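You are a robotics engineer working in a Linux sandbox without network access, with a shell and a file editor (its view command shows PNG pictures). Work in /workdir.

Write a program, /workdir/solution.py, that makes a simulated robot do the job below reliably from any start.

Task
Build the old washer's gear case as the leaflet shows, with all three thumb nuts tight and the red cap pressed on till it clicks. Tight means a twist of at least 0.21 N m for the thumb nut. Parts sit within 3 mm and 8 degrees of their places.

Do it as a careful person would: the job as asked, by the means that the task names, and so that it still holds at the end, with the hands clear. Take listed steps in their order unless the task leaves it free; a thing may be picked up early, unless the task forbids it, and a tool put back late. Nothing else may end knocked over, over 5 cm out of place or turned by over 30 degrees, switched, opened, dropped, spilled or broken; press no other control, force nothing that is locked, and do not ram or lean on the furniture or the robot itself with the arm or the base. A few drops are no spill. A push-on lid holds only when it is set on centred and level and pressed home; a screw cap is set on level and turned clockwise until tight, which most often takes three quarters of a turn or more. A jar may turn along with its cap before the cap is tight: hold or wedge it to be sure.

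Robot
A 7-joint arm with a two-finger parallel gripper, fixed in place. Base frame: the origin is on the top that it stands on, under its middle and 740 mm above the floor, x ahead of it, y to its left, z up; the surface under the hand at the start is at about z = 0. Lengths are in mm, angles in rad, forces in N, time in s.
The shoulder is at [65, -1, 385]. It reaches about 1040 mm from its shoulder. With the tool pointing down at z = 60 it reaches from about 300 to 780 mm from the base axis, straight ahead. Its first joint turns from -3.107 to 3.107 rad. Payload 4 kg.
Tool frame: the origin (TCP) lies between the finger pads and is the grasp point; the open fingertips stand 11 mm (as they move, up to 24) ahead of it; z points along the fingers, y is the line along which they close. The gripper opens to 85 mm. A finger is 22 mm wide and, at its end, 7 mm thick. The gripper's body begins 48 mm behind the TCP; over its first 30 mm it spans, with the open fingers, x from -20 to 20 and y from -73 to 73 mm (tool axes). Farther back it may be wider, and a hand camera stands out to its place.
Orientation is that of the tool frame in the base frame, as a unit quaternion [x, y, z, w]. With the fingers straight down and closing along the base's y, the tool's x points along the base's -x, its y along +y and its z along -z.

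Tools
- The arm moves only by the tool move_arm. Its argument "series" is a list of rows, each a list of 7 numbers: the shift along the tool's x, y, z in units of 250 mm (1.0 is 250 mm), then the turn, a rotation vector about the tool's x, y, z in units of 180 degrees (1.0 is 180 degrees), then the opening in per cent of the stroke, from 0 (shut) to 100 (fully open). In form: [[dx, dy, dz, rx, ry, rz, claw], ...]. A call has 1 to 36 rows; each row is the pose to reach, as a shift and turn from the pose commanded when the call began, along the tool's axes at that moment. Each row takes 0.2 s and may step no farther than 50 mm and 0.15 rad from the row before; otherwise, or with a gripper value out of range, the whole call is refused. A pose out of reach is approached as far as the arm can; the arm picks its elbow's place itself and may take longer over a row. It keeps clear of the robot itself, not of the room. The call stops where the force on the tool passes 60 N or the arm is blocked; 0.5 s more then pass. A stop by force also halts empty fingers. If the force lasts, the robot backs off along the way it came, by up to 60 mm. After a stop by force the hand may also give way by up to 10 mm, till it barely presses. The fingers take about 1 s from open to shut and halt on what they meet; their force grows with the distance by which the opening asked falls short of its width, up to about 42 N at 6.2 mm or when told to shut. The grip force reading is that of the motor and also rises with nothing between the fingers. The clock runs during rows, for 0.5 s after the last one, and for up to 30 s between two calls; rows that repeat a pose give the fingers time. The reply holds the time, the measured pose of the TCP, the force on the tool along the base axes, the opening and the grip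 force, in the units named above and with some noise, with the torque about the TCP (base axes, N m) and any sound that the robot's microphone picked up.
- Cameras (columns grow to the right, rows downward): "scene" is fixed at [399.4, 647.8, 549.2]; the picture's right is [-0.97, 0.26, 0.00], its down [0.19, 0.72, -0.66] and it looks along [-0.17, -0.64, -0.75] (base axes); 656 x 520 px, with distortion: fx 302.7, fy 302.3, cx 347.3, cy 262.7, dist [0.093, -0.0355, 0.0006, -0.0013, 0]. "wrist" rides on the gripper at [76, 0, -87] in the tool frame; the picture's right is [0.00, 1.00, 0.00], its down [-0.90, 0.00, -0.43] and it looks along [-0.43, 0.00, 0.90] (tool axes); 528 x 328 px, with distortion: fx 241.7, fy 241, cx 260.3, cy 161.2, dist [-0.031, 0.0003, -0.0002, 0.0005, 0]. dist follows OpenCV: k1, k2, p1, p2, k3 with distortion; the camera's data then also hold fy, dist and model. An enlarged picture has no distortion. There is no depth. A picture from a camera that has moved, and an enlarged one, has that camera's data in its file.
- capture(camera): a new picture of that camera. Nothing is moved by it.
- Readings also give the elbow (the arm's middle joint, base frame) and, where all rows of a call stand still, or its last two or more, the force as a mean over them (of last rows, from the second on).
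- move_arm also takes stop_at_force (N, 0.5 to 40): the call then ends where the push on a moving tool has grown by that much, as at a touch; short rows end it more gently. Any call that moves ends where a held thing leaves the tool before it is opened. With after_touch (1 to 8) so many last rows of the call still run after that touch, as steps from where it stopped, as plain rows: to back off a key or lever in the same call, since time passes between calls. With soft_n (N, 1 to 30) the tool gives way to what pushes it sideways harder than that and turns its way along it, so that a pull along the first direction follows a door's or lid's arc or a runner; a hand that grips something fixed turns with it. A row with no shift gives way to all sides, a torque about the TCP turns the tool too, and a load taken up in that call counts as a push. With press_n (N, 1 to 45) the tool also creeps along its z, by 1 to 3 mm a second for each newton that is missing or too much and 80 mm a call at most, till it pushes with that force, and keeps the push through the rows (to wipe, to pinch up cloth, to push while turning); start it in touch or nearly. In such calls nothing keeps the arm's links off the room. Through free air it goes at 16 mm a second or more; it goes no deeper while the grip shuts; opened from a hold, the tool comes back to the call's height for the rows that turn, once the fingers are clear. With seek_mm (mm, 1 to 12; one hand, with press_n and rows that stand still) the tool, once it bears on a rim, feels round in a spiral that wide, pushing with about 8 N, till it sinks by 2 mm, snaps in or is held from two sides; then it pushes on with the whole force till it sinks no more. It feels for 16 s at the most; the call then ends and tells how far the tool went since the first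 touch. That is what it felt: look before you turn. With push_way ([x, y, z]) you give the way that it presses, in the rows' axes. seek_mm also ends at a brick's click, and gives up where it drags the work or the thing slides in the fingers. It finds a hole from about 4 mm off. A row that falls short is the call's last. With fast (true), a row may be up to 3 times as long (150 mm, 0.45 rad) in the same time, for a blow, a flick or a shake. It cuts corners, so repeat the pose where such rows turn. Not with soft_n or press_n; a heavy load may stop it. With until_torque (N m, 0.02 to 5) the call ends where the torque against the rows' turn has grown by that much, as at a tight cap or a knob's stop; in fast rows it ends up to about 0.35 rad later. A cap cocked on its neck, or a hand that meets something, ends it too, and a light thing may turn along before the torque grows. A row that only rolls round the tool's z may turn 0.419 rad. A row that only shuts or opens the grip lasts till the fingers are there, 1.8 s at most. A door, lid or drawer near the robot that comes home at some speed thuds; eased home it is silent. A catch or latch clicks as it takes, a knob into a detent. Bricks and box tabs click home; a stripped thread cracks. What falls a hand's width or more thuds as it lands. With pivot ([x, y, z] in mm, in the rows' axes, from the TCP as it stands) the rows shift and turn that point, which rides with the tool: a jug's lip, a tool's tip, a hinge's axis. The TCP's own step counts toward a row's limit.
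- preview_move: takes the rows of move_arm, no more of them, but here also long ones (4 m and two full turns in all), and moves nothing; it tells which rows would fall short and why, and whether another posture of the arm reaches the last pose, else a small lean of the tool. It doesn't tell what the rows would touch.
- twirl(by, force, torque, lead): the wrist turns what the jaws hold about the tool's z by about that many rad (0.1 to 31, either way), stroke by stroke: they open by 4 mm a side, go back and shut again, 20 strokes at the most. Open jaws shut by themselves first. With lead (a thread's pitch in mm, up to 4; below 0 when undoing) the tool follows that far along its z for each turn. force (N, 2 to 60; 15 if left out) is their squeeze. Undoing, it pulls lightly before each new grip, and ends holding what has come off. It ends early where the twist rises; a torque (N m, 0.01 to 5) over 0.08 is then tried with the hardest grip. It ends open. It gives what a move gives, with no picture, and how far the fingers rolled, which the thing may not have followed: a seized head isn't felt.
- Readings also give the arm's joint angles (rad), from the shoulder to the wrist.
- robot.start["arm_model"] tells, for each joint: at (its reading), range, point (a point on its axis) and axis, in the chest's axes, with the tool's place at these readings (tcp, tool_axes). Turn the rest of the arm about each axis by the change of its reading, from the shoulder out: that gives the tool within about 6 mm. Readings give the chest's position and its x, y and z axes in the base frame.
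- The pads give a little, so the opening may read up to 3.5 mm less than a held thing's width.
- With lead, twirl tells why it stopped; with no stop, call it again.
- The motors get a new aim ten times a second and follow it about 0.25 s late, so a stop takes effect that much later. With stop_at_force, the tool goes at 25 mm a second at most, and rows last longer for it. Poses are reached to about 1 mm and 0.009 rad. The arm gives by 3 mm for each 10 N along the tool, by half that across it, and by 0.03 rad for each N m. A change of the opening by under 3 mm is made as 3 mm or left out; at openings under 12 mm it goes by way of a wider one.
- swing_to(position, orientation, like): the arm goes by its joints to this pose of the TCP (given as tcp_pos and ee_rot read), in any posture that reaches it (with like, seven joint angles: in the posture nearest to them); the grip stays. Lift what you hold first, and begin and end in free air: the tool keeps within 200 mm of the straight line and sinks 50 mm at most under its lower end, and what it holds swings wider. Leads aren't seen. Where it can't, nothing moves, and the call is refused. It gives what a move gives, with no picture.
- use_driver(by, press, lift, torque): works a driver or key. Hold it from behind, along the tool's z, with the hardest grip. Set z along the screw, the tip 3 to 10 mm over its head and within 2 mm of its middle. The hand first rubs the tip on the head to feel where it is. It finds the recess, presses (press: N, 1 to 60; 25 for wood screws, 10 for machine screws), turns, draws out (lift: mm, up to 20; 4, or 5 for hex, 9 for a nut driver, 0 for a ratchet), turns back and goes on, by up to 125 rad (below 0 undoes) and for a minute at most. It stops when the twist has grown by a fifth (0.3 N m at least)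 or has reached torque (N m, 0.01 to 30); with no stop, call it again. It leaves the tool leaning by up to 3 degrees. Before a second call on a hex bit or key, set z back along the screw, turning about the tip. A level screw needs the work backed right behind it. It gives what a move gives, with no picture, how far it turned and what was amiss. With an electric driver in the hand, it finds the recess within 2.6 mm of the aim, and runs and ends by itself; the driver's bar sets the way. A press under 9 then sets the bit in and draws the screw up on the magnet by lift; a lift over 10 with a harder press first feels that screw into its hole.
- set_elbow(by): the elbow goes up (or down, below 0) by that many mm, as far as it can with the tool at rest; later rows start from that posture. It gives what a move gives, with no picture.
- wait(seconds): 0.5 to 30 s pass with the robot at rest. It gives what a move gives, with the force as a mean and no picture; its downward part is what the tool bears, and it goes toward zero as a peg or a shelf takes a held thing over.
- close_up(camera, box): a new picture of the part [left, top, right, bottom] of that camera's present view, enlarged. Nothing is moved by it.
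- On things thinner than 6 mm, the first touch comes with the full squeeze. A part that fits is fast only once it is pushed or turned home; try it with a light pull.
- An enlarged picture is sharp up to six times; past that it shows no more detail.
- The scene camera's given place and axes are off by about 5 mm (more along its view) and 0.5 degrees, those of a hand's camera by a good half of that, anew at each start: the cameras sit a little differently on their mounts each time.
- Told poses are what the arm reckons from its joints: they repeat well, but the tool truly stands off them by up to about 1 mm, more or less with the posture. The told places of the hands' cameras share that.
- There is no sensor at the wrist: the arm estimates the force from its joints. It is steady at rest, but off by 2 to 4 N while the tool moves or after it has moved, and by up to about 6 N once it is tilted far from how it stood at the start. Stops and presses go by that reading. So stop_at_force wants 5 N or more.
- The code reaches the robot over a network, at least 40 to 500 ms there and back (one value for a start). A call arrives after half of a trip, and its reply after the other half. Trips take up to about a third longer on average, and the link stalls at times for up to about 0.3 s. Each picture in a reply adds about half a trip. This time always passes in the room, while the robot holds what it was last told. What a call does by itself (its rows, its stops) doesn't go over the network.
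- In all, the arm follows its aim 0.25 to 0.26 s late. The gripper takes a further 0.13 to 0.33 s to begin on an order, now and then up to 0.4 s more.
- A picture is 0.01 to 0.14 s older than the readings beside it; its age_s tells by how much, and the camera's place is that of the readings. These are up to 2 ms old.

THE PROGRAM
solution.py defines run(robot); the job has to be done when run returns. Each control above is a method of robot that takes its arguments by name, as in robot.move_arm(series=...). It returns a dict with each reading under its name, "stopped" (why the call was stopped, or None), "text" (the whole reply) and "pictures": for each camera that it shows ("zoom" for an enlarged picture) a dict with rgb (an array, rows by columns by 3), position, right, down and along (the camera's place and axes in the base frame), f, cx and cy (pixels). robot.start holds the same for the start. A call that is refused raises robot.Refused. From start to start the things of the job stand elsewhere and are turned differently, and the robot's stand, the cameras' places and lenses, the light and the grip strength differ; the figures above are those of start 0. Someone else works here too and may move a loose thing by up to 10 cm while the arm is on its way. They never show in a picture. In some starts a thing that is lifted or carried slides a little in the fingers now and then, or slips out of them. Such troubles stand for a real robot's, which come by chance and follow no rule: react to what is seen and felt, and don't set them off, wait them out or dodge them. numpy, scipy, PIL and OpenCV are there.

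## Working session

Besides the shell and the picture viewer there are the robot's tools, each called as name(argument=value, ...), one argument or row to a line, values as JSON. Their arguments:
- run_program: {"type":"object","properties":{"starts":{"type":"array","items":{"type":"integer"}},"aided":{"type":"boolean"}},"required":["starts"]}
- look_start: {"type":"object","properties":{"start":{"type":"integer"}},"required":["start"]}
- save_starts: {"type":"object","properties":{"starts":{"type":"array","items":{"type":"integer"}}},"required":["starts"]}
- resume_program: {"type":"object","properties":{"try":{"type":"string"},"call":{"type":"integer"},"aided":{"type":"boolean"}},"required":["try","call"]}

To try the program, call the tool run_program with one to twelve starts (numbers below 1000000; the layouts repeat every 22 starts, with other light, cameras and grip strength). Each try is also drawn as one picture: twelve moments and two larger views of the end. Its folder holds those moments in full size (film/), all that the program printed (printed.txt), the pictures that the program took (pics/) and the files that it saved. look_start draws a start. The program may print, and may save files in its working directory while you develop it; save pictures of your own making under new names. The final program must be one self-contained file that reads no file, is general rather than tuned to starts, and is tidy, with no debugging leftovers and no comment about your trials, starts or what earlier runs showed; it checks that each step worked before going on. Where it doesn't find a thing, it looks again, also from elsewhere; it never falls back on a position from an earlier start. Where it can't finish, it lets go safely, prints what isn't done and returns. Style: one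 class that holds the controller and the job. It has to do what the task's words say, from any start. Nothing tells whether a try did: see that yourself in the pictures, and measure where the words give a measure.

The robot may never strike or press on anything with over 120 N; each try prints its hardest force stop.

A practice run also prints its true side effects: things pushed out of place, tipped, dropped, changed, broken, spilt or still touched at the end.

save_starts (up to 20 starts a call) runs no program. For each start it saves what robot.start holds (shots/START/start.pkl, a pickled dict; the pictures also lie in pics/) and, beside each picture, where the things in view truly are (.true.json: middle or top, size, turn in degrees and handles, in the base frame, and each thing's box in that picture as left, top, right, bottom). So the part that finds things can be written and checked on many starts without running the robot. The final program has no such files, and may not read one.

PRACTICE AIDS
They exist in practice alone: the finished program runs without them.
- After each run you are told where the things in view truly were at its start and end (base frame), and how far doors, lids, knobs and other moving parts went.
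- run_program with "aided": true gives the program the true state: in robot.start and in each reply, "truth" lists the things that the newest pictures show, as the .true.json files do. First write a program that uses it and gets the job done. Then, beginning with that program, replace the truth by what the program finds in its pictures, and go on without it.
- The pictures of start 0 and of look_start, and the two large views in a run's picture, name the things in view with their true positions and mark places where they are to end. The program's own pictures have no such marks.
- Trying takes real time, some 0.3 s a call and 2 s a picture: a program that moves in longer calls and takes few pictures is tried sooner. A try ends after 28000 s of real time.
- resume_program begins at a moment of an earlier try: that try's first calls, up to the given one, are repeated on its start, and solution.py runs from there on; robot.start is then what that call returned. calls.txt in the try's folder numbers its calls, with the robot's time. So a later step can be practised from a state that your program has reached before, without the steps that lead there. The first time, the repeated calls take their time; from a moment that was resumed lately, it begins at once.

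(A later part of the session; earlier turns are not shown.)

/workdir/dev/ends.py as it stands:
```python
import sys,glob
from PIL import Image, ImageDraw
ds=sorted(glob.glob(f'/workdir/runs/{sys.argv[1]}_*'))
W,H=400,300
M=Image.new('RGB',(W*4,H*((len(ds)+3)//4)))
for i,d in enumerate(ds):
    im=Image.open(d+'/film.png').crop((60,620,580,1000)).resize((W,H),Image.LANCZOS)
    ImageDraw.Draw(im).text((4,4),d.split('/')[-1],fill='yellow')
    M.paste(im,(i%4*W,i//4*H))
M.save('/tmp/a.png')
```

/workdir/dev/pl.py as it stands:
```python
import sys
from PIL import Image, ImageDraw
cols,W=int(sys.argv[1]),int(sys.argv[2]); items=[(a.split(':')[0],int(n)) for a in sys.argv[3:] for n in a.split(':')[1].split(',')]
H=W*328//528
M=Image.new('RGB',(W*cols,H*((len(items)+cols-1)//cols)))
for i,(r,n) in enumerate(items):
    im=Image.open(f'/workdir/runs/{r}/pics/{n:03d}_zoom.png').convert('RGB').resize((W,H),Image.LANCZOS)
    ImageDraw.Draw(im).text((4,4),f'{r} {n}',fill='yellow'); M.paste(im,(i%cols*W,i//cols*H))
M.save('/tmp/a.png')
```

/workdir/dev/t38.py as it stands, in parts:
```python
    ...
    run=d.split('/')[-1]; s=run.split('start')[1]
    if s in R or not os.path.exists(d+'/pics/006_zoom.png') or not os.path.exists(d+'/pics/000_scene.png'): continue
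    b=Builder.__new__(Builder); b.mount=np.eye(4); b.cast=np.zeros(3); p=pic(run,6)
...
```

run_program(
  starts=[17600,17601,17602,17603,17604,17606,17607,17609,17615,17616,17617,17618],
)

```text
start 17600: the program ran to its end; ended at 1222 s after 871 calls; force stops 0; side effects: none; picture: runs/044_start17600/film.png
truly, at the start (base frame, mm): thrust bearing middle [478.0, 472.0, 20.0], turned -180.0 degrees; thrust bearing middle [528.0, 472.0, 20.0], turned -180.0 degrees; flanged bush middle [485.0, 415.0, 26.0], turned -180.0 degrees; planet gear middle [215.0, 465.0, 21.0], turned -180.0 degrees; flanged bush middle [540.0, 415.0, 26.0], turned -180.0 degrees; planet gear middle [153.0, 465.0, 21.0], turned -180.0 degrees; flanged bush middle [595.0, 415.0, 26.0], turned -180.0 degrees; planet gear middle [91.0, 465.0, 21.0], turned -180.0 degrees; flanged bush middle [650.0, 415.0, 26.0], turned -180.0 degrees; planet gear middle [29.0, 465.0, 21.0], turned -180.0 degrees; sun gear shaft middle [485.0, 340.0, 51.0], turned -180.0 degrees; ring gear middle [615.0, 298.0, 27.0], turned -180.0 degrees; gear case cover middle [160.0, 303.0, 19.0], turned 180.0 degrees; shaft seal middle [25.0, 270.0, 20.0], turned -180.0 degrees; belt pulley middle [28.0, 345.0, 16.0], turned -180.0 degrees; thumb nut middle [585.0, 472.0, 16.0], turned -180.0 degrees
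truly, at the end (base frame, mm): ring gear middle [351.0, 345.0, 41.0], turned -134.0 degrees; gear case cover middle [351.0, 333.0, 70.0], turned 180.0 degrees; belt pulley middle [351.0, 345.0, 99.0], turned -146.0 degrees; thumb nut middle [413.0, 381.0, 73.0], turned 99.0 degrees; thumb nut middle [290.0, 382.0, 73.0], turned -166.0 degrees; thumb nut middle [351.0, 275.0, 73.0], turned 174.0 degrees; shaft cap middle [351.0, 346.0, 116.0], turned -180.0 degrees; gear case base middle [351.0, 346.0, 45.0], turned 180.0 degrees; green work board middle [350.0, 360.0, 9.0], turned 180.0 degrees; leaflet middle [413.0, 81.0, 133.0], turned 175.0 degrees
bush: stopped in row 11: the held thing left the tool; the commanded pose is now the measured one
planet: stopped in row 6: the held thing left the tool; the commanded pose is now the measured one
ring: it is no longer where it was
pulley: stopped in row 5: the held thing left the tool; the commanded pose is now the measured one
pulley: stopped in row 5: the held thing left the tool; the commanded pose is now the measured one
The gear case is built: the thumb nuts are tight and the cap has clicked.

start 17601: the program ran to its end; ended at 1512 s after 813 calls; force stops 0; side effects: none; picture: runs/044_start17601/film.png
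truly, at the start (base frame, mm): thrust bearing middle [478.0, 472.0, 20.0], turned -180.0 degrees; thrust bearing middle [528.0, 472.0, 20.0], turned -180.0 degrees; flanged bush middle [485.0, 415.0, 26.0], turned -180.0 degrees; planet gear middle [215.0, 465.0, 21.0], turned -180.0 degrees; flanged bush middle [540.0, 415.0, 26.0], turned -180.0 degrees; planet gear middle [153.0, 465.0, 21.0], turned -180.0 degrees; flanged bush middle [595.0, 415.0, 26.0], turned -180.0 degrees; planet gear middle [91.0, 465.0, 21.0], turned -180.0 degrees; flanged bush middle [650.0, 415.0, 26.0], turned -180.0 degrees; planet gear middle [29.0, 465.0, 21.0], turned -180.0 degrees; sun gear shaft middle [485.0, 340.0, 51.0], turned -180.0 degrees; ring gear middle [615.0, 298.0, 27.0], turned -180.0 degrees; gear case cover middle [160.0, 303.0, 19.0], turned 180.0 degrees; shaft seal middle [25.0, 270.0, 20.0], turned -180.0 degrees; belt pulley middle [28.0, 345.0, 16.0], turned -180.0 degrees; thumb nut middle [585.0, 472.0, 16.0], turned -180.0 degrees
truly, at the end (base frame, mm): ring gear middle [350.0, 346.0, 41.0], turned -135.0 degrees; gear case cover middle [351.0, 334.0, 70.0], turned -180.0 degrees; belt pulley middle [351.0, 347.0, 99.0], turned -180.0 degrees; thumb nut middle [412.0, 381.0, 73.0], turned 93.0 degrees; thumb nut middle [289.0, 382.0, 73.0], turned -154.0 degrees; thumb nut middle [351.0, 275.0, 73.0], turned 174.0 degrees; shaft cap middle [351.0, 346.0, 116.0], turned 178.0 degrees; gear case base middle [351.0, 346.0, 45.0], turned 180.0 degrees; green work board middle [350.0, 360.0, 9.0], turned 180.0 degrees; leaflet middle [378.0, 93.0, 133.0], turned 179.0 degrees
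bush: it is no longer where it was
The gear case is built: the thumb nuts are tight and the cap has clicked.

start 17602: the program ran to its end; ended at 1123 s after 763 calls; force stops 0; side effects: none; picture: runs/044_start17602/film.png
truly, at the start (base frame, mm): thrust bearing middle [478.0, 472.0, 20.0], turned -180.0 degrees; thrust bearing middle [528.0, 472.0, 20.0], turned -180.0 degrees; flanged bush middle [485.0, 415.0, 26.0], turned -180.0 degrees; planet gear middle [215.0, 465.0, 21.0], turned -180.0 degrees; flanged bush middle [540.0, 415.0, 26.0], turned -180.0 degrees; planet gear middle [153.0, 465.0, 21.0], turned -180.0 degrees; flanged bush middle [595.0, 415.0, 26.0], turned -180.0 degrees; planet gear middle [91.0, 465.0, 21.0], turned -180.0 degrees; flanged bush middle [650.0, 415.0, 26.0], turned -180.0 degrees; planet gear middle [29.0, 465.0, 21.0], turned -180.0 degrees; sun gear shaft middle [485.0, 340.0, 51.0], turned -180.0 degrees; ring gear middle [615.0, 298.0, 27.0], turned -180.0 degrees; gear case cover middle [160.0, 303.0, 19.0], turned 180.0 degrees; shaft seal middle [25.0, 270.0, 20.0], turned -180.0 degrees; belt pulley middle [28.0, 345.0, 16.0], turned -180.0 degrees; thumb nut middle [585.0, 472.0, 16.0], turned -180.0 degrees
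truly, at the end (base frame, mm): ring gear middle [350.0, 347.0, 41.0], turned -135.0 degrees; gear case cover middle [350.0, 334.0, 70.0], turned 180.0 degrees; belt pulley middle [351.0, 346.0, 99.0], turned 180.0 degrees; thumb nut middle [413.0, 381.0, 73.0], turned 100.0 degrees; thumb nut middle [290.0, 382.0, 73.0], turned 160.0 degrees; thumb nut middle [350.0, 275.0, 73.0], turned 177.0 degrees; shaft cap middle [351.0, 346.0, 116.0], turned 180.0 degrees; gear case base middle [351.0, 346.0, 45.0], turned 180.0 degrees; green work board middle [350.0, 360.0, 9.0], turned 180.0 degrees; leaflet middle [380.0, 74.0, 133.0], turned -178.0 degrees
nut: it is no longer where it was
The gear case is built: the thumb nuts are tight and the cap has clicked.

start 17603: the program ran to its end; ended at 1236 s after 830 calls; force stops 0; side effects: none; picture: runs/044_start17603/film.png
truly, at the start (base frame, mm): thrust bearing middle [478.0, 472.0, 20.0], turned -180.0 degrees; thrust bearing middle [528.0, 472.0, 20.0], turned -180.0 degrees; flanged bush middle [485.0, 415.0, 26.0], turned -180.0 degrees; planet gear middle [215.0, 465.0, 21.0], turned -180.0 degrees; flanged bush middle [540.0, 415.0, 26.0], turned -180.0 degrees; planet gear middle [153.0, 465.0, 21.0], turned -180.0 degrees; flanged bush middle [595.0, 415.0, 26.0], turned -180.0 degrees; planet gear middle [91.0, 465.0, 21.0], turned -180.0 degrees; flanged bush middle [650.0, 415.0, 26.0], turned -180.0 degrees; planet gear middle [29.0, 465.0, 21.0], turned -180.0 degrees; sun gear shaft middle [485.0, 340.0, 51.0], turned -180.0 degrees; ring gear middle [615.0, 298.0, 27.0], turned -180.0 degrees; gear case cover middle [160.0, 303.0, 19.0], turned 180.0 degrees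; shaft seal middle [25.0, 270.0, 20.0], turned -180.0 degrees; belt pulley middle [28.0, 345.0, 16.0], turned -180.0 degrees; thumb nut middle [585.0, 472.0, 16.0], turned -180.0 degrees
truly, at the end (base frame, mm): ring gear middle [351.0, 346.0, 41.0], turned -135.0 degrees; gear case cover middle [351.0, 334.0, 70.0], turned 180.0 degrees; belt pulley middle [351.0, 346.0, 99.0], turned 180.0 degrees; thumb nut middle [412.0, 381.0, 73.0], turned 165.0 degrees; thumb nut middle [289.0, 381.0, 73.0], turned -161.0 degrees; thumb nut middle [350.0, 275.0, 73.0], turned -177.0 degrees; shaft cap middle [351.0, 346.0, 116.0], turned -180.0 degrees; gear case base middle [351.0, 346.0, 45.0], turned 180.0 degrees; green work board middle [350.0, 360.0, 9.0], turned 180.0 degrees; leaflet middle [336.0, 72.0, 133.0], turned 177.0 degrees
bush: stopped in row 5: the held thing left the tool; the commanded pose is now the measured one
bush: stopped in row 5: the held thing left the tool; the commanded pose is now the measured one
The gear case is built: the thumb nuts are tight and the cap has clicked.

start 17604: the program ran to its end; ended at 1299 s after 814 calls; force stops 0; side effects: none; picture: runs/044_start17604/film.png
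truly, at the start (base frame, mm): thrust bearing middle [478.0, 472.0, 20.0], turned -180.0 degrees; thrust bearing middle [528.0, 472.0, 20.0], turned -180.0 degrees; flanged bush middle [485.0, 415.0, 26.0], turned -180.0 degrees; planet gear middle [215.0, 465.0, 21.0], turned -180.0 degrees; flanged bush middle [540.0, 415.0, 26.0], turned -180.0 degrees; planet gear middle [153.0, 465.0, 21.0], turned -180.0 degrees; flanged bush middle [595.0, 415.0, 26.0], turned -180.0 degrees; planet gear middle [91.0, 465.0, 21.0], turned -180.0 degrees; flanged bush middle [650.0, 415.0, 26.0], turned -180.0 degrees; planet gear middle [29.0, 465.0, 21.0], turned -180.0 degrees; sun gear shaft middle [485.0, 340.0, 51.0], turned -180.0 degrees; ring gear middle [615.0, 298.0, 27.0], turned -180.0 degrees; gear case cover middle [160.0, 303.0, 19.0], turned 180.0 degrees; shaft seal middle [25.0, 270.0, 20.0], turned -180.0 degrees; belt pulley middle [28.0, 345.0, 16.0], turned -180.0 degrees; thumb nut middle [585.0, 472.0, 16.0], turned -180.0 degrees
truly, at the end (base frame, mm): ring gear middle [351.0, 346.0, 41.0], turned -135.0 degrees; gear case cover middle [352.0, 335.0, 70.0], turned 180.0 degrees; belt pulley middle [351.0, 347.0, 99.0], turned 180.0 degrees; thumb nut middle [413.0, 381.0, 73.0], turned 92.0 degrees; thumb nut middle [290.0, 382.0, 73.0], turned -165.0 degrees; thumb nut middle [351.0, 275.0, 73.0], turned 171.0 degrees; shaft cap middle [351.0, 347.0, 116.0], turned 180.0 degrees; gear case base middle [351.0, 346.0, 45.0], turned 180.0 degrees; green work board middle [350.0, 360.0, 9.0], turned 180.0 degrees; leaflet middle [357.0, 79.0, 133.0], turned 179.0 degrees
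bearing: stopped in row 1: the held thing left the tool; the commanded pose is now the measured one
The gear case is built: the thumb nuts are tight and the cap has clicked.

start 17606: the program ran to its end; ended at 1380 s after 791 calls; force stops 0; side effects: none; picture: runs/044_start17606/film.png
truly, at the start (base frame, mm): thrust bearing middle [478.0, 472.0, 20.0], turned -180.0 degrees; thrust bearing middle [528.0, 472.0, 20.0], turned -180.0 degrees; flanged bush middle [485.0, 415.0, 26.0], turned -180.0 degrees; planet gear middle [215.0, 465.0, 21.0], turned -180.0 degrees; flanged bush middle [540.0, 415.0, 26.0], turned -180.0 degrees; planet gear middle [153.0, 465.0, 21.0], turned -180.0 degrees; flanged bush middle [595.0, 415.0, 26.0], turned -180.0 degrees; planet gear middle [91.0, 465.0, 21.0], turned -180.0 degrees; flanged bush middle [650.0, 415.0, 26.0], turned -180.0 degrees; planet gear middle [29.0, 465.0, 21.0], turned -180.0 degrees; sun gear shaft middle [485.0, 340.0, 51.0], turned -180.0 degrees; ring gear middle [615.0, 298.0, 27.0], turned -180.0 degrees; gear case cover middle [160.0, 303.0, 19.0], turned 180.0 degrees; shaft seal middle [25.0, 270.0, 20.0], turned -180.0 degrees; belt pulley middle [28.0, 345.0, 16.0], turned -180.0 degrees; thumb nut middle [585.0, 472.0, 16.0], turned -180.0 degrees
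truly, at the end (base frame, mm): ring gear middle [352.0, 346.0, 41.0], turned -135.0 degrees; gear case cover middle [351.0, 334.0, 70.0], turned 180.0 degrees; belt pulley middle [352.0, 346.0, 99.0], turned 180.0 degrees; thumb nut middle [413.0, 381.0, 73.0], turned 174.0 degrees; thumb nut middle [290.0, 382.0, 73.0], turned -160.0 degrees; thumb nut middle [351.0, 275.0, 73.0], turned 176.0 degrees; shaft cap middle [351.0, 346.0, 116.0], turned 170.0 degrees; gear case base middle [351.0, 346.0, 45.0], turned 180.0 degrees; green work board middle [351.0, 360.0, 9.0], turned 180.0 degrees; leaflet middle [432.0, 62.0, 133.0], turned -173.0 degrees
The gear case is built: the thumb nuts are tight and the cap has clicked.

start 17607: the program ran to its end; ended at 1253 s after 878 calls; force stops 0; side effects: none; picture: runs/044_start17607/film.png
truly, at the start (base frame, mm): thrust bearing middle [478.0, 472.0, 20.0], turned -180.0 degrees; thrust bearing middle [528.0, 472.0, 20.0], turned -180.0 degrees; flanged bush middle [485.0, 415.0, 26.0], turned -180.0 degrees; planet gear middle [215.0, 465.0, 21.0], turned -180.0 degrees; flanged bush middle [540.0, 415.0, 26.0], turned -180.0 degrees; planet gear middle [153.0, 465.0, 21.0], turned -180.0 degrees; flanged bush middle [595.0, 415.0, 26.0], turned -180.0 degrees; planet gear middle [91.0, 465.0, 21.0], turned -180.0 degrees; flanged bush middle [650.0, 415.0, 26.0], turned -180.0 degrees; planet gear middle [29.0, 465.0, 21.0], turned -180.0 degrees; sun gear shaft middle [485.0, 340.0, 51.0], turned -180.0 degrees; ring gear middle [615.0, 298.0, 27.0], turned -180.0 degrees; gear case cover middle [160.0, 303.0, 19.0], turned 180.0 degrees; shaft seal middle [25.0, 270.0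, 20.0], turned -180.0 degrees; belt pulley middle [28.0, 345.0, 16.0], turned -180.0 degrees; thumb nut middle [585.0, 472.0, 16.0], turned -180.0 degrees
truly, at the end (base frame, mm): ring gear middle [351.0, 347.0, 41.0], turned -135.0 degrees; gear case cover middle [350.0, 334.0, 70.0], turned 180.0 degrees; belt pulley middle [350.0, 346.0, 99.0], turned 173.0 degrees; thumb nut middle [412.0, 382.0, 73.0], turned 167.0 degrees; thumb nut middle [289.0, 382.0, 73.0], turned -160.0 degrees; thumb nut middle [350.0, 275.0, 73.0], turned -176.0 degrees; shaft cap middle [350.0, 346.0, 116.0], turned 176.0 degrees; gear case base middle [350.0, 346.0, 45.0], turned 180.0 degrees; green work board middle [350.0, 361.0, 9.0], turned 180.0 degrees; leaflet middle [395.0, 82.0, 133.0], turned -177.0 degrees
bearing: stopped in row 1: the held thing left the tool; the commanded pose is now the measured one
sun: it would not go on
seal: stopped in row 1: the held thing left the tool; the commanded pose is now the measured one
The gear case is built: the thumb nuts are tight and the cap has clicked.

start 17609: the program ran to its end; ended at 1421 s after 821 calls; force stops 0; side effects: none; picture: runs/044_start17609/film.png
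truly, at the start (base frame, mm): thrust bearing middle [478.0, 472.0, 20.0], turned -180.0 degrees; thrust bearing middle [528.0, 472.0, 20.0], turned -180.0 degrees; flanged bush middle [485.0, 415.0, 26.0], turned -180.0 degrees; planet gear middle [215.0, 465.0, 21.0], turned -180.0 degrees; flanged bush middle [540.0, 415.0, 26.0], turned -180.0 degrees; planet gear middle [153.0, 465.0, 21.0], turned -180.0 degrees; flanged bush middle [595.0, 415.0, 26.0], turned -180.0 degrees; planet gear middle [91.0, 465.0, 21.0], turned -180.0 degrees; flanged bush middle [650.0, 415.0, 26.0], turned -180.0 degrees; planet gear middle [29.0, 465.0, 21.0], turned -180.0 degrees; sun gear shaft middle [485.0, 340.0, 51.0], turned -180.0 degrees; ring gear middle [615.0, 298.0, 27.0], turned -180.0 degrees; gear case cover middle [160.0, 303.0, 19.0], turned 180.0 degrees; shaft seal middle [25.0, 270.0, 20.0], turned -180.0 degrees; belt pulley middle [28.0, 345.0, 16.0], turned -180.0 degrees; thumb nut middle [585.0, 472.0, 16.0], turned -180.0 degrees
truly, at the end (base frame, mm): ring gear middle [351.0, 347.0, 41.0], turned -136.0 degrees; gear case cover middle [351.0, 334.0, 70.0], turned 180.0 degrees; belt pulley middle [351.0, 346.0, 99.0], turned 179.0 degrees; thumb nut middle [413.0, 382.0, 73.0], turned 177.0 degrees; thumb nut middle [290.0, 383.0, 73.0], turned -160.0 degrees; thumb nut middle [351.0, 276.0, 73.0], turned 178.0 degrees; shaft cap middle [351.0, 346.0, 116.0], turned 180.0 degrees; gear case base middle [351.0, 347.0, 45.0], turned 180.0 degrees; green work board middle [350.0, 361.0, 9.0], turned 180.0 degrees; leaflet middle [354.0, 75.0, 133.0], turned 176.0 degrees
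The gear case is built: the thumb nuts are tight and the cap has clicked.

start 17615: the program ran to its end; ended at 1159 s after 766 calls; force stops 0; side effects: none; picture: runs/044_start17615/film.png
truly, at the start (base frame, mm): thrust bearing middle [478.0, 472.0, 20.0], turned -180.0 degrees; thrust bearing middle [528.0, 472.0, 20.0], turned -180.0 degrees; flanged bush middle [485.0, 415.0, 26.0], turned -180.0 degrees; planet gear middle [215.0, 465.0, 21.0], turned -180.0 degrees; flanged bush middle [540.0, 415.0, 26.0], turned -180.0 degrees; planet gear middle [153.0, 465.0, 21.0], turned -180.0 degrees; flanged bush middle [595.0, 415.0, 26.0], turned -180.0 degrees; planet gear middle [91.0, 465.0, 21.0], turned -180.0 degrees; flanged bush middle [650.0, 415.0, 26.0], turned -180.0 degrees; planet gear middle [29.0, 465.0, 21.0], turned -180.0 degrees; sun gear shaft middle [485.0, 340.0, 51.0], turned -180.0 degrees; ring gear middle [615.0, 298.0, 27.0], turned -180.0 degrees; gear case cover middle [160.0, 303.0, 19.0], turned 180.0 degrees; shaft seal middle [25.0, 270.0, 20.0], turned -180.0 degrees; belt pulley middle [28.0, 345.0, 16.0], turned -180.0 degrees; thumb nut middle [585.0, 472.0, 16.0], turned -180.0 degrees
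truly, at the end (base frame, mm): ring gear middle [350.0, 345.0, 41.0], turned -135.0 degrees; gear case cover middle [351.0, 334.0, 70.0], turned 180.0 degrees; belt pulley middle [351.0, 346.0, 99.0], turned 180.0 degrees; thumb nut middle [413.0, 381.0, 73.0], turned 176.0 degrees; thumb nut middle [290.0, 381.0, 73.0], turned -100.0 degrees; thumb nut middle [351.0, 275.0, 73.0], turned 177.0 degrees; shaft cap middle [351.0, 346.0, 116.0], turned -180.0 degrees; gear case base middle [351.0, 346.0, 45.0], turned 180.0 degrees; green work board middle [350.0, 360.0, 9.0], turned 180.0 degrees; leaflet middle [434.0, 74.0, 133.0], turned -174.0 degrees
The gear case is built: the thumb nuts are tight and the cap has clicked.

start 17616: the program ran to its end; ended at 1149 s after 817 calls; force stops 0; side effects: none; picture: runs/044_start17616/film.png
truly, at the start (base frame, mm): thrust bearing middle [478.0, 472.0, 20.0], turned -180.0 degrees; thrust bearing middle [528.0, 472.0, 20.0], turned -180.0 degrees; flanged bush middle [485.0, 415.0, 26.0], turned -180.0 degrees; planet gear middle [215.0, 465.0, 21.0], turned -180.0 degrees; flanged bush middle [540.0, 415.0, 26.0], turned -180.0 degrees; planet gear middle [153.0, 465.0, 21.0], turned -180.0 degrees; flanged bush middle [595.0, 415.0, 26.0], turned -180.0 degrees; planet gear middle [91.0, 465.0, 21.0], turned -180.0 degrees; flanged bush middle [650.0, 415.0, 26.0], turned -180.0 degrees; planet gear middle [29.0, 465.0, 21.0], turned -180.0 degrees; sun gear shaft middle [485.0, 340.0, 51.0], turned -180.0 degrees; ring gear middle [615.0, 298.0, 27.0], turned -180.0 degrees; gear case cover middle [160.0, 303.0, 19.0], turned 180.0 degrees; shaft seal middle [25.0, 270.0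, 20.0], turned -180.0 degrees; belt pulley middle [28.0, 345.0, 16.0], turned -180.0 degrees; thumb nut middle [585.0, 472.0, 16.0], turned -180.0 degrees
truly, at the end (base frame, mm): ring gear middle [351.0, 345.0, 41.0], turned -135.0 degrees; gear case cover middle [351.0, 334.0, 70.0], turned 180.0 degrees; belt pulley middle [351.0, 346.0, 99.0], turned -180.0 degrees; thumb nut middle [413.0, 381.0, 73.0], turned 173.0 degrees; thumb nut middle [290.0, 382.0, 73.0], turned -105.0 degrees; thumb nut middle [351.0, 275.0, 73.0], turned 180.0 degrees; shaft cap middle [351.0, 346.0, 116.0], turned 180.0 degrees; gear case base middle [351.0, 346.0, 45.0], turned 180.0 degrees; green work board middle [350.0, 360.0, 9.0], turned 180.0 degrees; leaflet middle [379.0, 63.0, 133.0], turned -175.0 degrees
bearing: stopped in row 1: the held thing left the tool; the commanded pose is now the measured one
The gear case is built: the thumb nuts are tight and the cap has clicked.

start 17617: the program ran to its end; ended at 1364 s after 776 calls; force stops 0; side effects: none; picture: runs/044_start17617/film.png
truly, at the start (base frame, mm): thrust bearing middle [478.0, 472.0, 20.0], turned -180.0 degrees; thrust bearing middle [528.0, 472.0, 20.0], turned -180.0 degrees; flanged bush middle [485.0, 415.0, 26.0], turned -180.0 degrees; planet gear middle [215.0, 465.0, 21.0], turned -180.0 degrees; flanged bush middle [540.0, 415.0, 26.0], turned -180.0 degrees; planet gear middle [153.0, 465.0, 21.0], turned -180.0 degrees; flanged bush middle [595.0, 415.0, 26.0], turned -180.0 degrees; planet gear middle [91.0, 465.0, 21.0], turned -180.0 degrees; flanged bush middle [650.0, 415.0, 26.0], turned -180.0 degrees; planet gear middle [29.0, 465.0,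 21.0], turned -180.0 degrees; sun gear shaft middle [485.0, 340.0, 51.0], turned -180.0 degrees; ring gear middle [615.0, 298.0, 27.0], turned -180.0 degrees; gear case cover middle [160.0, 303.0, 19.0], turned 180.0 degrees; shaft seal middle [25.0, 270.0, 20.0], turned -180.0 degrees; belt pulley middle [28.0, 345.0, 16.0], turned -180.0 degrees; thumb nut middle [585.0, 472.0, 16.0], turned -180.0 degrees
truly, at the end (base frame, mm): ring gear middle [351.0, 347.0, 41.0], turned -134.0 degrees; gear case cover middle [351.0, 335.0, 70.0], turned 180.0 degrees; belt pulley middle [351.0, 347.0, 99.0], turned 179.0 degrees; thumb nut middle [413.0, 381.0, 73.0], turned 166.0 degrees; thumb nut middle [290.0, 382.0, 73.0], turned -161.0 degrees; thumb nut middle [350.0, 275.0, 73.0], turned 177.0 degrees; shaft cap middle [351.0, 347.0, 116.0], turned 180.0 degrees; gear case base middle [351.0, 346.0, 45.0], turned 180.0 degrees; green work board middle [350.0, 360.0, 9.0], turned 180.0 degrees; leaflet middle [372.0, 67.0, 133.0], turned -177.0 degrees
bush: stopped in row 4: the held thing left the tool; the commanded pose is now the measured one
ring: it is no longer where it was
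The gear case is built: the thumb nuts are tight and the cap has clicked.

start 17618: the program ran to its end; ended at 1202 s after 805 calls; force stops 0; side effects: none; picture: runs/044_start17618/film.png
truly, at the start (base frame, mm): thrust bearing middle [478.0, 472.0, 20.0], turned -180.0 degrees; thrust bearing middle [528.0, 472.0, 20.0], turned -180.0 degrees; flanged bush middle [485.0, 415.0, 26.0], turned -180.0 degrees; planet gear middle [215.0, 465.0, 21.0], turned -180.0 degrees; flanged bush middle [540.0, 415.0, 26.0], turned -180.0 degrees; planet gear middle [153.0, 465.0, 21.0], turned -180.0 degrees; flanged bush middle [595.0, 415.0, 26.0], turned -180.0 degrees; planet gear middle [91.0, 465.0, 21.0], turned -180.0 degrees; flanged bush middle [650.0, 415.0, 26.0], turned -180.0 degrees; planet gear middle [29.0, 465.0, 21.0], turned -180.0 degrees; sun gear shaft middle [485.0, 340.0, 51.0], turned -180.0 degrees; ring gear middle [615.0, 298.0, 27.0], turned -180.0 degrees; gear case cover middle [160.0, 303.0, 19.0], turned 180.0 degrees; shaft seal middle [25.0, 270.0, 20.0], turned -180.0 degrees; belt pulley middle [28.0, 345.0, 16.0], turned -180.0 degrees; thumb nut middle [585.0, 472.0, 16.0], turned -180.0 degrees
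truly, at the end (base frame, mm): ring gear middle [351.0, 347.0, 41.0], turned -136.0 degrees; gear case cover middle [351.0, 334.0, 70.0], turned 180.0 degrees; belt pulley middle [350.0, 346.0, 99.0], turned 180.0 degrees; thumb nut middle [412.0, 381.0, 73.0], turned 86.0 degrees; thumb nut middle [289.0, 382.0, 73.0], turned -161.0 degrees; thumb nut middle [350.0, 275.0, 73.0], turned 176.0 degrees; shaft cap middle [351.0, 346.0, 116.0], turned 180.0 degrees; gear case base middle [351.0, 346.0, 45.0], turned 180.0 degrees; green work board middle [350.0, 360.0, 9.0], turned 180.0 degrees; leaflet middle [389.0, 64.0, 133.0], turned -173.0 degrees
planet: it is no longer where it was
bearing: stopped in row 1: the held thing left the tool; the commanded pose is now the measured one
bearing: stopped in row 1: the held thing left the tool; the commanded pose is now the measured one
The gear case is built: the thumb nuts are tight and the cap has clicked.
```

```bash
cd /workdir && python dev/ends.py 044 && cp /tmp/a.png /tmp/ends44.png && python dev/inside.py 044 12 && cp /tmp/a.png /tmp/inside44.png; cat dev/inside.py; ls runs/044_start17600 | head
```

```text
['044_start17600:419', '044_start17601:372', '044_start17602:341', '044_start17603:389', '044_start17604:374', '044_start17606:357', '044_start17607:432', '044_start17609:383', '044_start17615:328', '044_start17616:375', '044_start17617:342', '044_start17618:364']
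import sys,glob,os,subprocess,numpy as np
back=int(sys.argv[2]) if len(sys.argv)>2 else 13
args=[]
for d in sorted(glob.glob(f'/workdir/runs/{sys.argv[1]}_*')):
    ns=sorted(int(os.path.basename(f).split('_')[0]) for f in glob.glob(d+'/pics/*zoom.png'))
    k=int(np.diff(ns).argmax())
    args.append(f'{os.path.basename(d)}:{ns[k-back]}')
print(args)
subprocess.run(['python','/workdir/dev/pl.py','3','528',*args])
calls.txt
film
film.png
pics
printed.txt
solution.py
```

View /tmp/ends44.png

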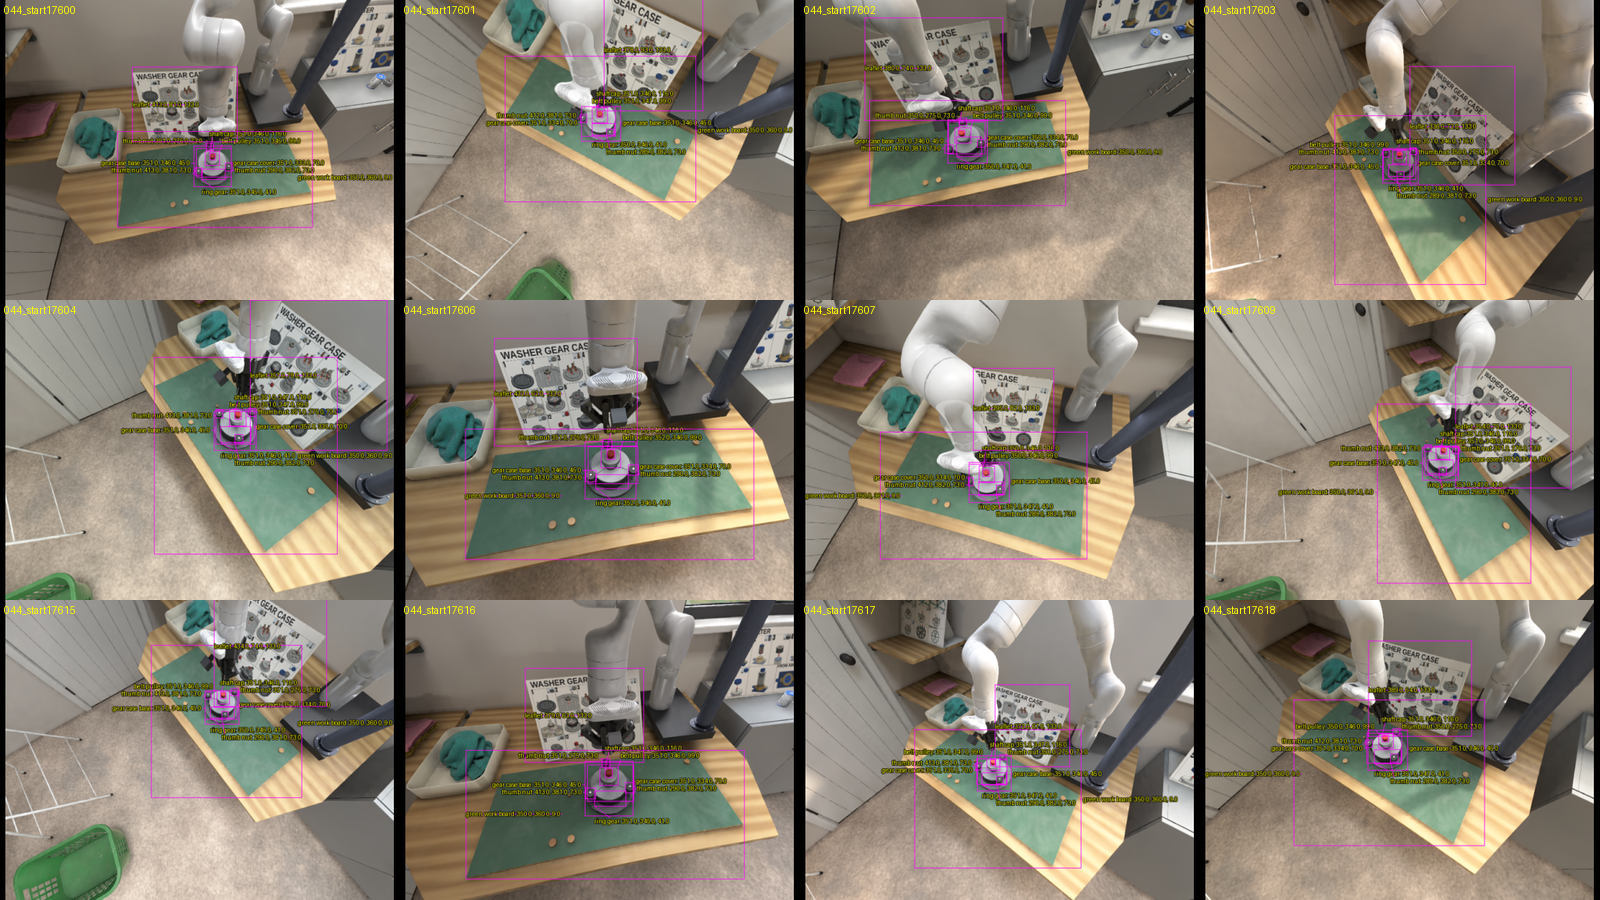

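View /tmp/inside44.png

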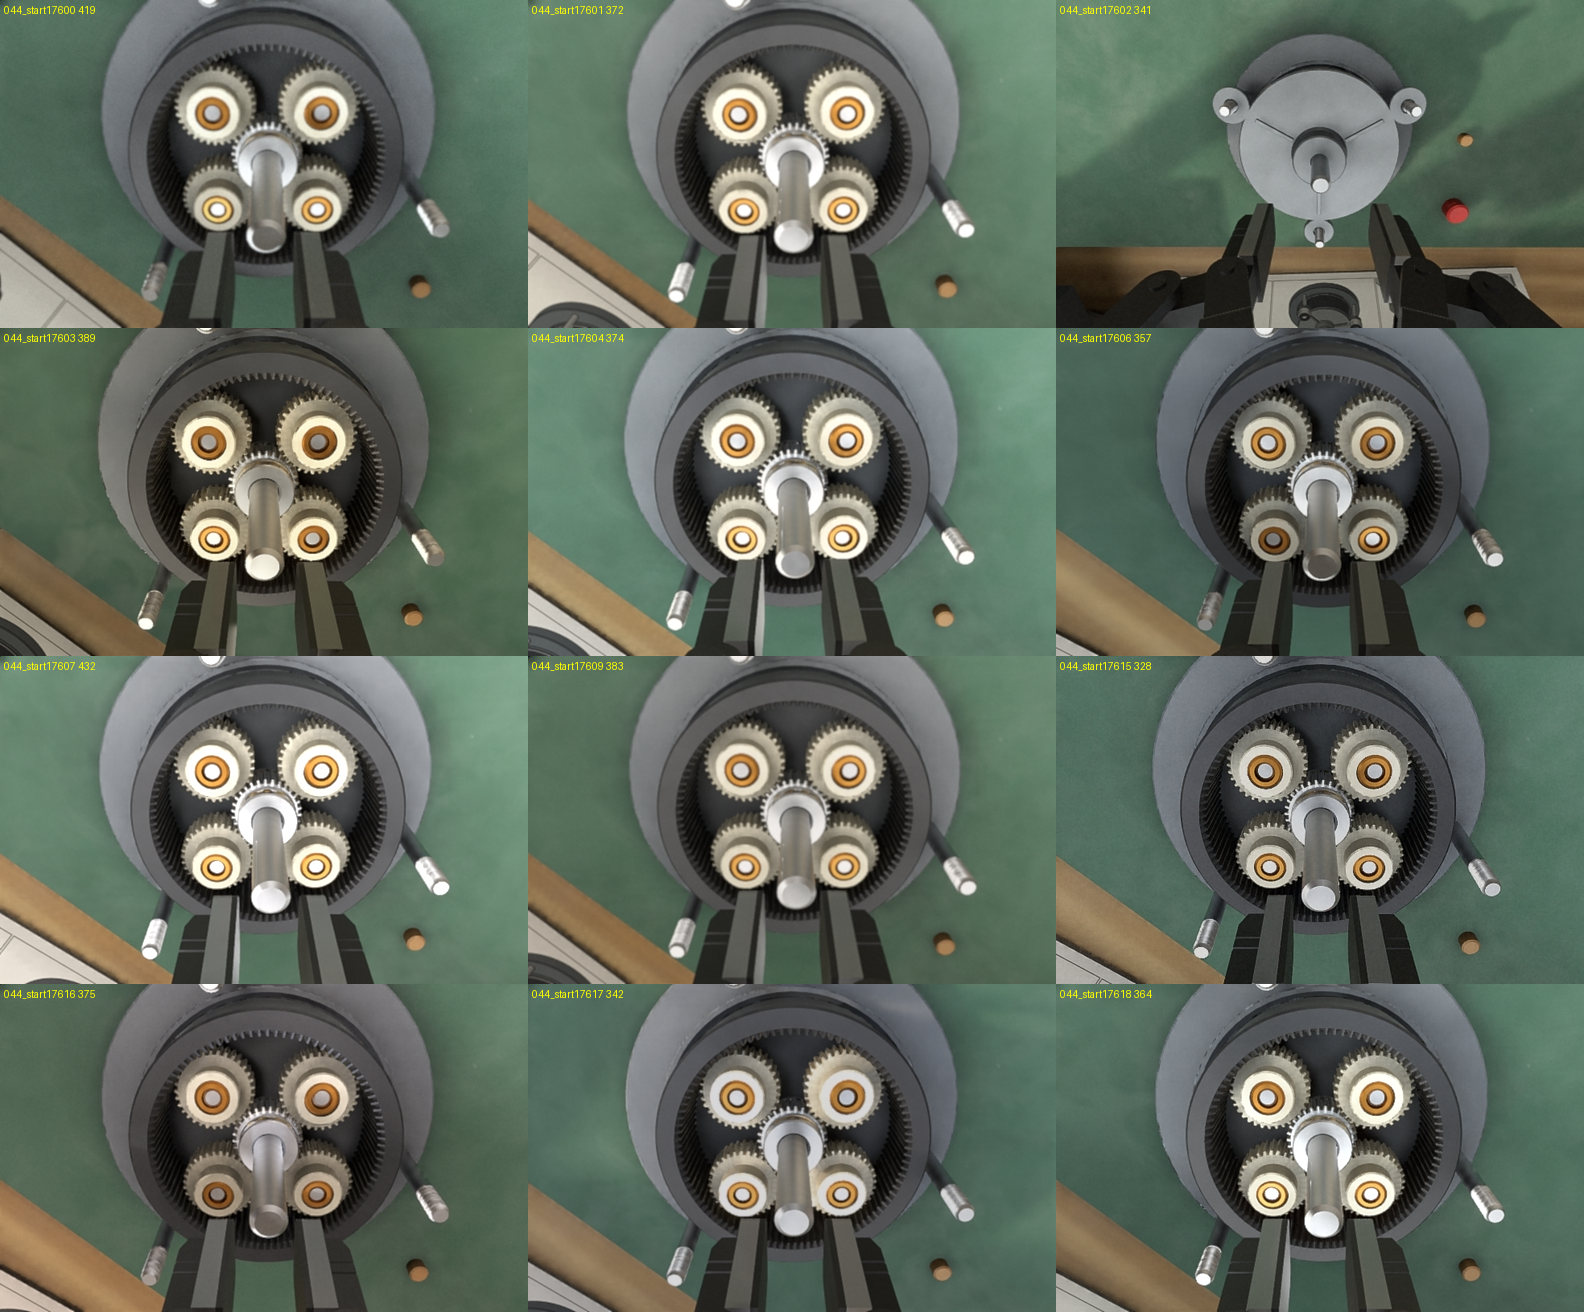

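```bash
cd /workdir && ls runs/044_start17602/pics/*zoom.png | sed 's/.*pics\///; s/_zoom.png//' | sort -n | awk '$1>290 && $1<345' | tr '\n' ' '; echo; tail -22 runs/044_start17602/calls.txt | cut -c1-260; grep -n "def tighten" -A48 solution.py; grep -n "click" solution.py
```

```text
304 306 312 323 325 330 341 343 
742 1103.3 s move_arm
743 1103.4 s close_up
744 1104.4 s move_arm
745 1105.4 s move_arm
746 1106.2 s move_arm
747 1107.4 s move_arm
748 1108.6 s move_arm
749 1109.3 s move_arm
750 1110.5 s move_arm
751 1111.3 s move_arm
752 1112.5 s move_arm
753 1112.6 s close_up
754 1114.0 s move_arm
755 1115.4 s move_arm
756 1116.2 s move_arm
757 1117.4 s move_arm
758 1118.2 s move_arm
759 1119.7 s move_arm
760 1120.5 s move_arm
761 1121.7 s move_arm
762 1121.8 s close_up
763 1122.9 s move_arm
1608:    def tighten(self, nut, gauge):
1609-        """Turn a nut till it sits on the cover and, with `gauge`, is felt to be tight."""
1610-        twist = None
1611-        for _ in range(5):
1612-            try:
1613-                self.regroup()
1614-                self.tried, above = [], self.feel(nut)
1615-                if above < .6 and twist is not None and twist > TIGHT:
1616-                    return True
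1617-                twist = self.screw(nut, above, 2 * np.pi * max(above, 0) / PITCH + 2.5, gauge)
1618-                if not gauge:
1619-                    return False
1620-            except Setback as setback:
1621-                print(f'nut: {setback}')
1622-        return False
1623-
1624-    def fasten(self, nuts):
1625-        """Tighten the nuts evenly: one that is tight long before the others cocks the cover."""
1626-        for nut in nuts:
1627-            self.run_down(nut)
1628-        for nut in nuts:
1629-            self.tighten(nut, gauge=False)
1630-        self.doubts += ['a nut was not felt to be tight'
1631-                        for nut in nuts if not self.tighten(nut, gauge=True)]
1632-
1633-    def build(self):
1634-        """The leaflet's steps, in their order."""
1635-        self.survey()
1636-        base, post, *pegs = self.built
1637-        self.install('bearing', over(post, 0), post)
1638-        bushes = [self.install('bush', over(pin, 0), pin) for pin in pegs[:4]]
1639-        for bush in bushes:
1640-            self.install('planet', over(bush, 10), bush)
1641-        gear_tops = over(post, height('bearing') + GEAR)[2, 3]
1642-        sun = self.install('sun', over(post, height('bearing')), post, gear_tops - 1.5)
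1643-        self.install('bearing', over(sun, GEAR), sun)
1644-        ring = self.install('ring', over(base, PLATE), None, gear_tops)
1645-        cover = self.install('cover', over(ring, height('ring')), sun)
1646-        self.fasten([self.install('nut', over(stud, height('ring') + EAR_TOP), stud)
1647-                     for stud in pegs[4:]])
1648-        seal = self.install('seal', over(cover, height('cover')), sun)
1649-        pulley = self.install('pulley', over(seal, height('seal')), sun)
1650-        self.install('cap', over(pulley, height('pulley')), sun)
1651-
1652-    def finish(self):
1653-        """Put down whatever is still held and take the hand well clear."""
1654-        for last_resort in (False, False, True):
1655-            try:
1656-                self.regroup()
318:        self.snapped |= 'snap' in reply['text'] or 'click' in reply['text']
1671:                  'The gear case is built: the thumb nuts are tight and the cap has clicked.')
```

```bash
cd /workdir && python dev/pl.py 3 528 044_start17602:304,306,312 && sed -n 1540,1607p solution.py; grep -n "snapped\|^TIGHT" solution.py; sed -n 1652,1680p solution.py
```

```text
            self.grip(self.gap + 8)
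        if self.strained:
            self.untwist()
            self.check_hold()
        self.withdraw()

    # ------------------------------------------------------------------ the job

    def install(self, name, seat, peg, entry=None):
        """Put one part in its place and make sure that it sits there."""
        entry = top(peg)[2] if entry is None else entry
        self.tried, self.refuted, self.last_seen = [], [], seat[:3, 3]
        self.searches, self.offered, forced = 0, False, False
        for _ in range(60):
            try:
                self.regroup()
                let_go = self.offered and not self.held
                above = self.height_on(name, seat, entry) if let_go else None
                slack = SLACK.get(name, 2.4 if forced else -9 if name in PRESS_FITS else 1.6)
                proud = above is not None and above > slack
                if name == 'planet' and not (self.held or proud or self.is_on_pin(peg)):
                    self.refit(peg)
                elif above is None or (name == 'ring' and proud):
                    self.offered = forced = False
                    if not self.held:
                        self.pick(name)
                    if not -.3 < self.slant() < .5 or self.gap > KINDS[name].width + 3.5:
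                        self.set_down()
                    else:
                        self.put_on(seat, peg, entry)
                elif proud:
                    forced = self.press(Thing(name, seat), above)
                else:
                    self.built.append(Thing(name, seat))
                    return self.built[-1]
            except Setback as setback:
                print(f'{name}: {setback}')
        raise RuntimeError(f'the {name} could not be fitted')

    def refit(self, bush):
        """Put back a bush that a planet has drawn off its pin; that planet goes aside first."""
        self.built = [thing for thing in self.built if thing.pose is not bush.pose]
        if self.missing('planet'):
            if self.offered:
                self.offered = False
                self.loose.append(Thing('planet', bush.pose.copy()))
            self.pick('planet')
            self.set_down()
        if self.is_on_pin(bush):
            self.built.append(bush)
        else:
            print('bush: it has come off its pin')
            self.install('bush', bush.pose, Thing('pin', bush.pose))
        self.offered = False

    def run_down(self, nut):
        """Screw a nut down to just short of the cover."""
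        for _ in range(8):
            try:
                self.regroup()
                self.tried, above = [], self.feel(nut)
                if above < 1:
                    return
                self.screw(nut, above, 2 * np.pi * (above - .6) / PITCH)
            except Setback as setback:
                print(f'nut: {setback}')
        raise RuntimeError('a nut does not run down its stud')

77:TIGHT = .21                  # N m
283:        self.snapped = False         # whether a snap was heard since the last grasp
318:        self.snapped |= 'snap' in reply['text'] or 'click' in reply['text']
1208:        self.held, self.snapped, self.fumbles, self.searches = Thing(name, pose), False, 0, 0
1482:            done = self.snapped if thing.name == 'cap' else stands
    def finish(self):
        """Put down whatever is still held and take the hand well clear."""
        for last_resort in (False, False, True):
            try:
                self.regroup()
                if self.held and last_resort:
                    self.rise_to(self.floor, step=5, guard=8)
                    self.let_go()
                elif self.held:
                    self.set_down()
                self.rise_to(max(self.goal[2], self.floor + 220))
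                return
            except (Setback, self.robot.Refused) as trouble:
                print(f'While withdrawing: {trouble}')

    def run(self):
        try:
            self.build()
            print(f'The gear case is built, but {self.doubts[0]}.' if self.doubts else
                  'The gear case is built: the thumb nuts are tight and the cap has clicked.')
        except Exception as trouble:
            left = {name: COUNTS[name] - self.count(name, self.built) for name in PARTS}
            listed = ', '.join(f'{count} {name}' for name, count in left.items() if count)
            print(f'Not finished: {trouble}. Still to be fitted: {listed}.')
        self.finish()


def run(robot):
    Builder(robot).run()
```

View /tmp/a.png

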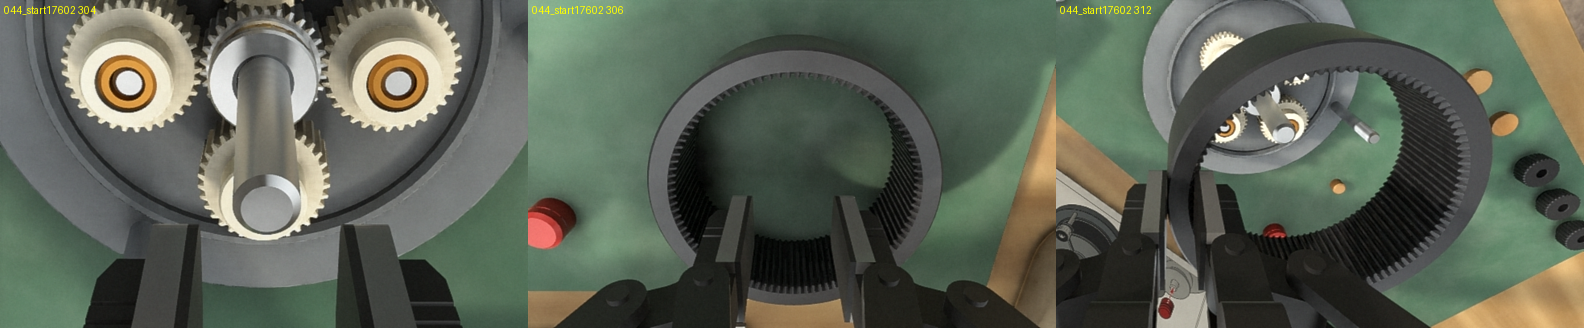

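```bash
cd /workdir && python dev/pl.py 1 700 044_start17602:323 && sed -n 1468,1500p solution.py; cmp solution.py runs/044_start17618/solution.py && echo same; grep -nE "open\(|pickle|truth|np\.load|imread|imwrite|start [0-9]|trial|debug" solution.py; grep -c "left the tool" runs/044_*/printed.txt
```

```text
    def press(self, thing, above):
        """Push a part home with the fingertips; True if it went home.

        A press fit is pushed harder by steps, a loose one only lightly: if it has caught, it
        would give with a jerk, and it comes free when the push is taken off.
        """
        home = self.poise(top(thing), 0 if thing.name in ('cap', 'sun', 'bush') else 15, above)
        done, before = False, home + max(above, 2)
        limit = 23 if thing.name in PRESS_FITS else min(6 + len(self.tried), 16)
        for beyond in np.minimum((8, 11, 16, 20, 23, 23), limit):
            deepest = self.goal[2] - 3 if before < home + 1.5 else -np.inf
            self.rise_to(max(max(before, home) - beyond, deepest), step=4, free=False)
            reached = self.tool[2, 3]
            stands = max(before - .4, home - 3) < reached < home + 1.5
            done = self.snapped if thing.name == 'cap' else stands
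            if done:
                break
            before = reached
        self.release()
        self.withdraw()
        return done

    def feel(self, nut):
        """How high over its seat a nut stands on its stud."""
        above = self.touch(self.poise(top(nut), 15, 12) - 3) - top(nut)[2]
        self.rise_to(self.tool[2, 3] + 10)
        return above

    def twist(self, steps):
        """The mean torque against some small clockwise steps of the hand."""
        readings = []
        for _ in range(steps):
            self.roll(.05)
same
runs/044_start17600/printed.txt:4
runs/044_start17601/printed.txt:0
runs/044_start17602/printed.txt:0
runs/044_start17603/printed.txt:2
runs/044_start17604/printed.txt:1
runs/044_start17606/printed.txt:0
runs/044_start17607/printed.txt:2
runs/044_start17609/printed.txt:0
runs/044_start17615/printed.txt:0
runs/044_start17616/printed.txt:1
runs/044_start17617/printed.txt:1
runs/044_start17618/printed.txt:2
```

View /tmp/a.png

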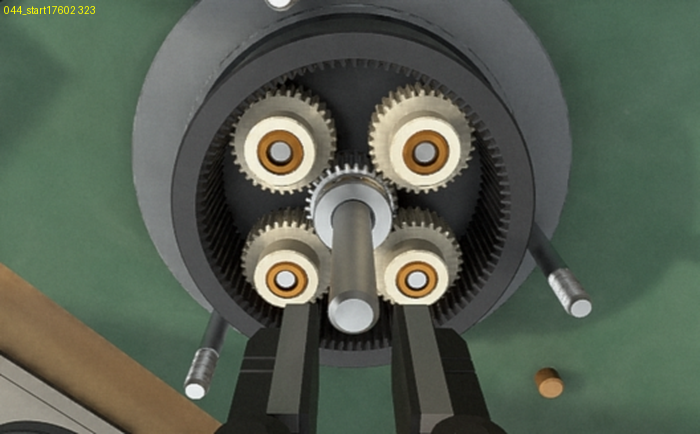

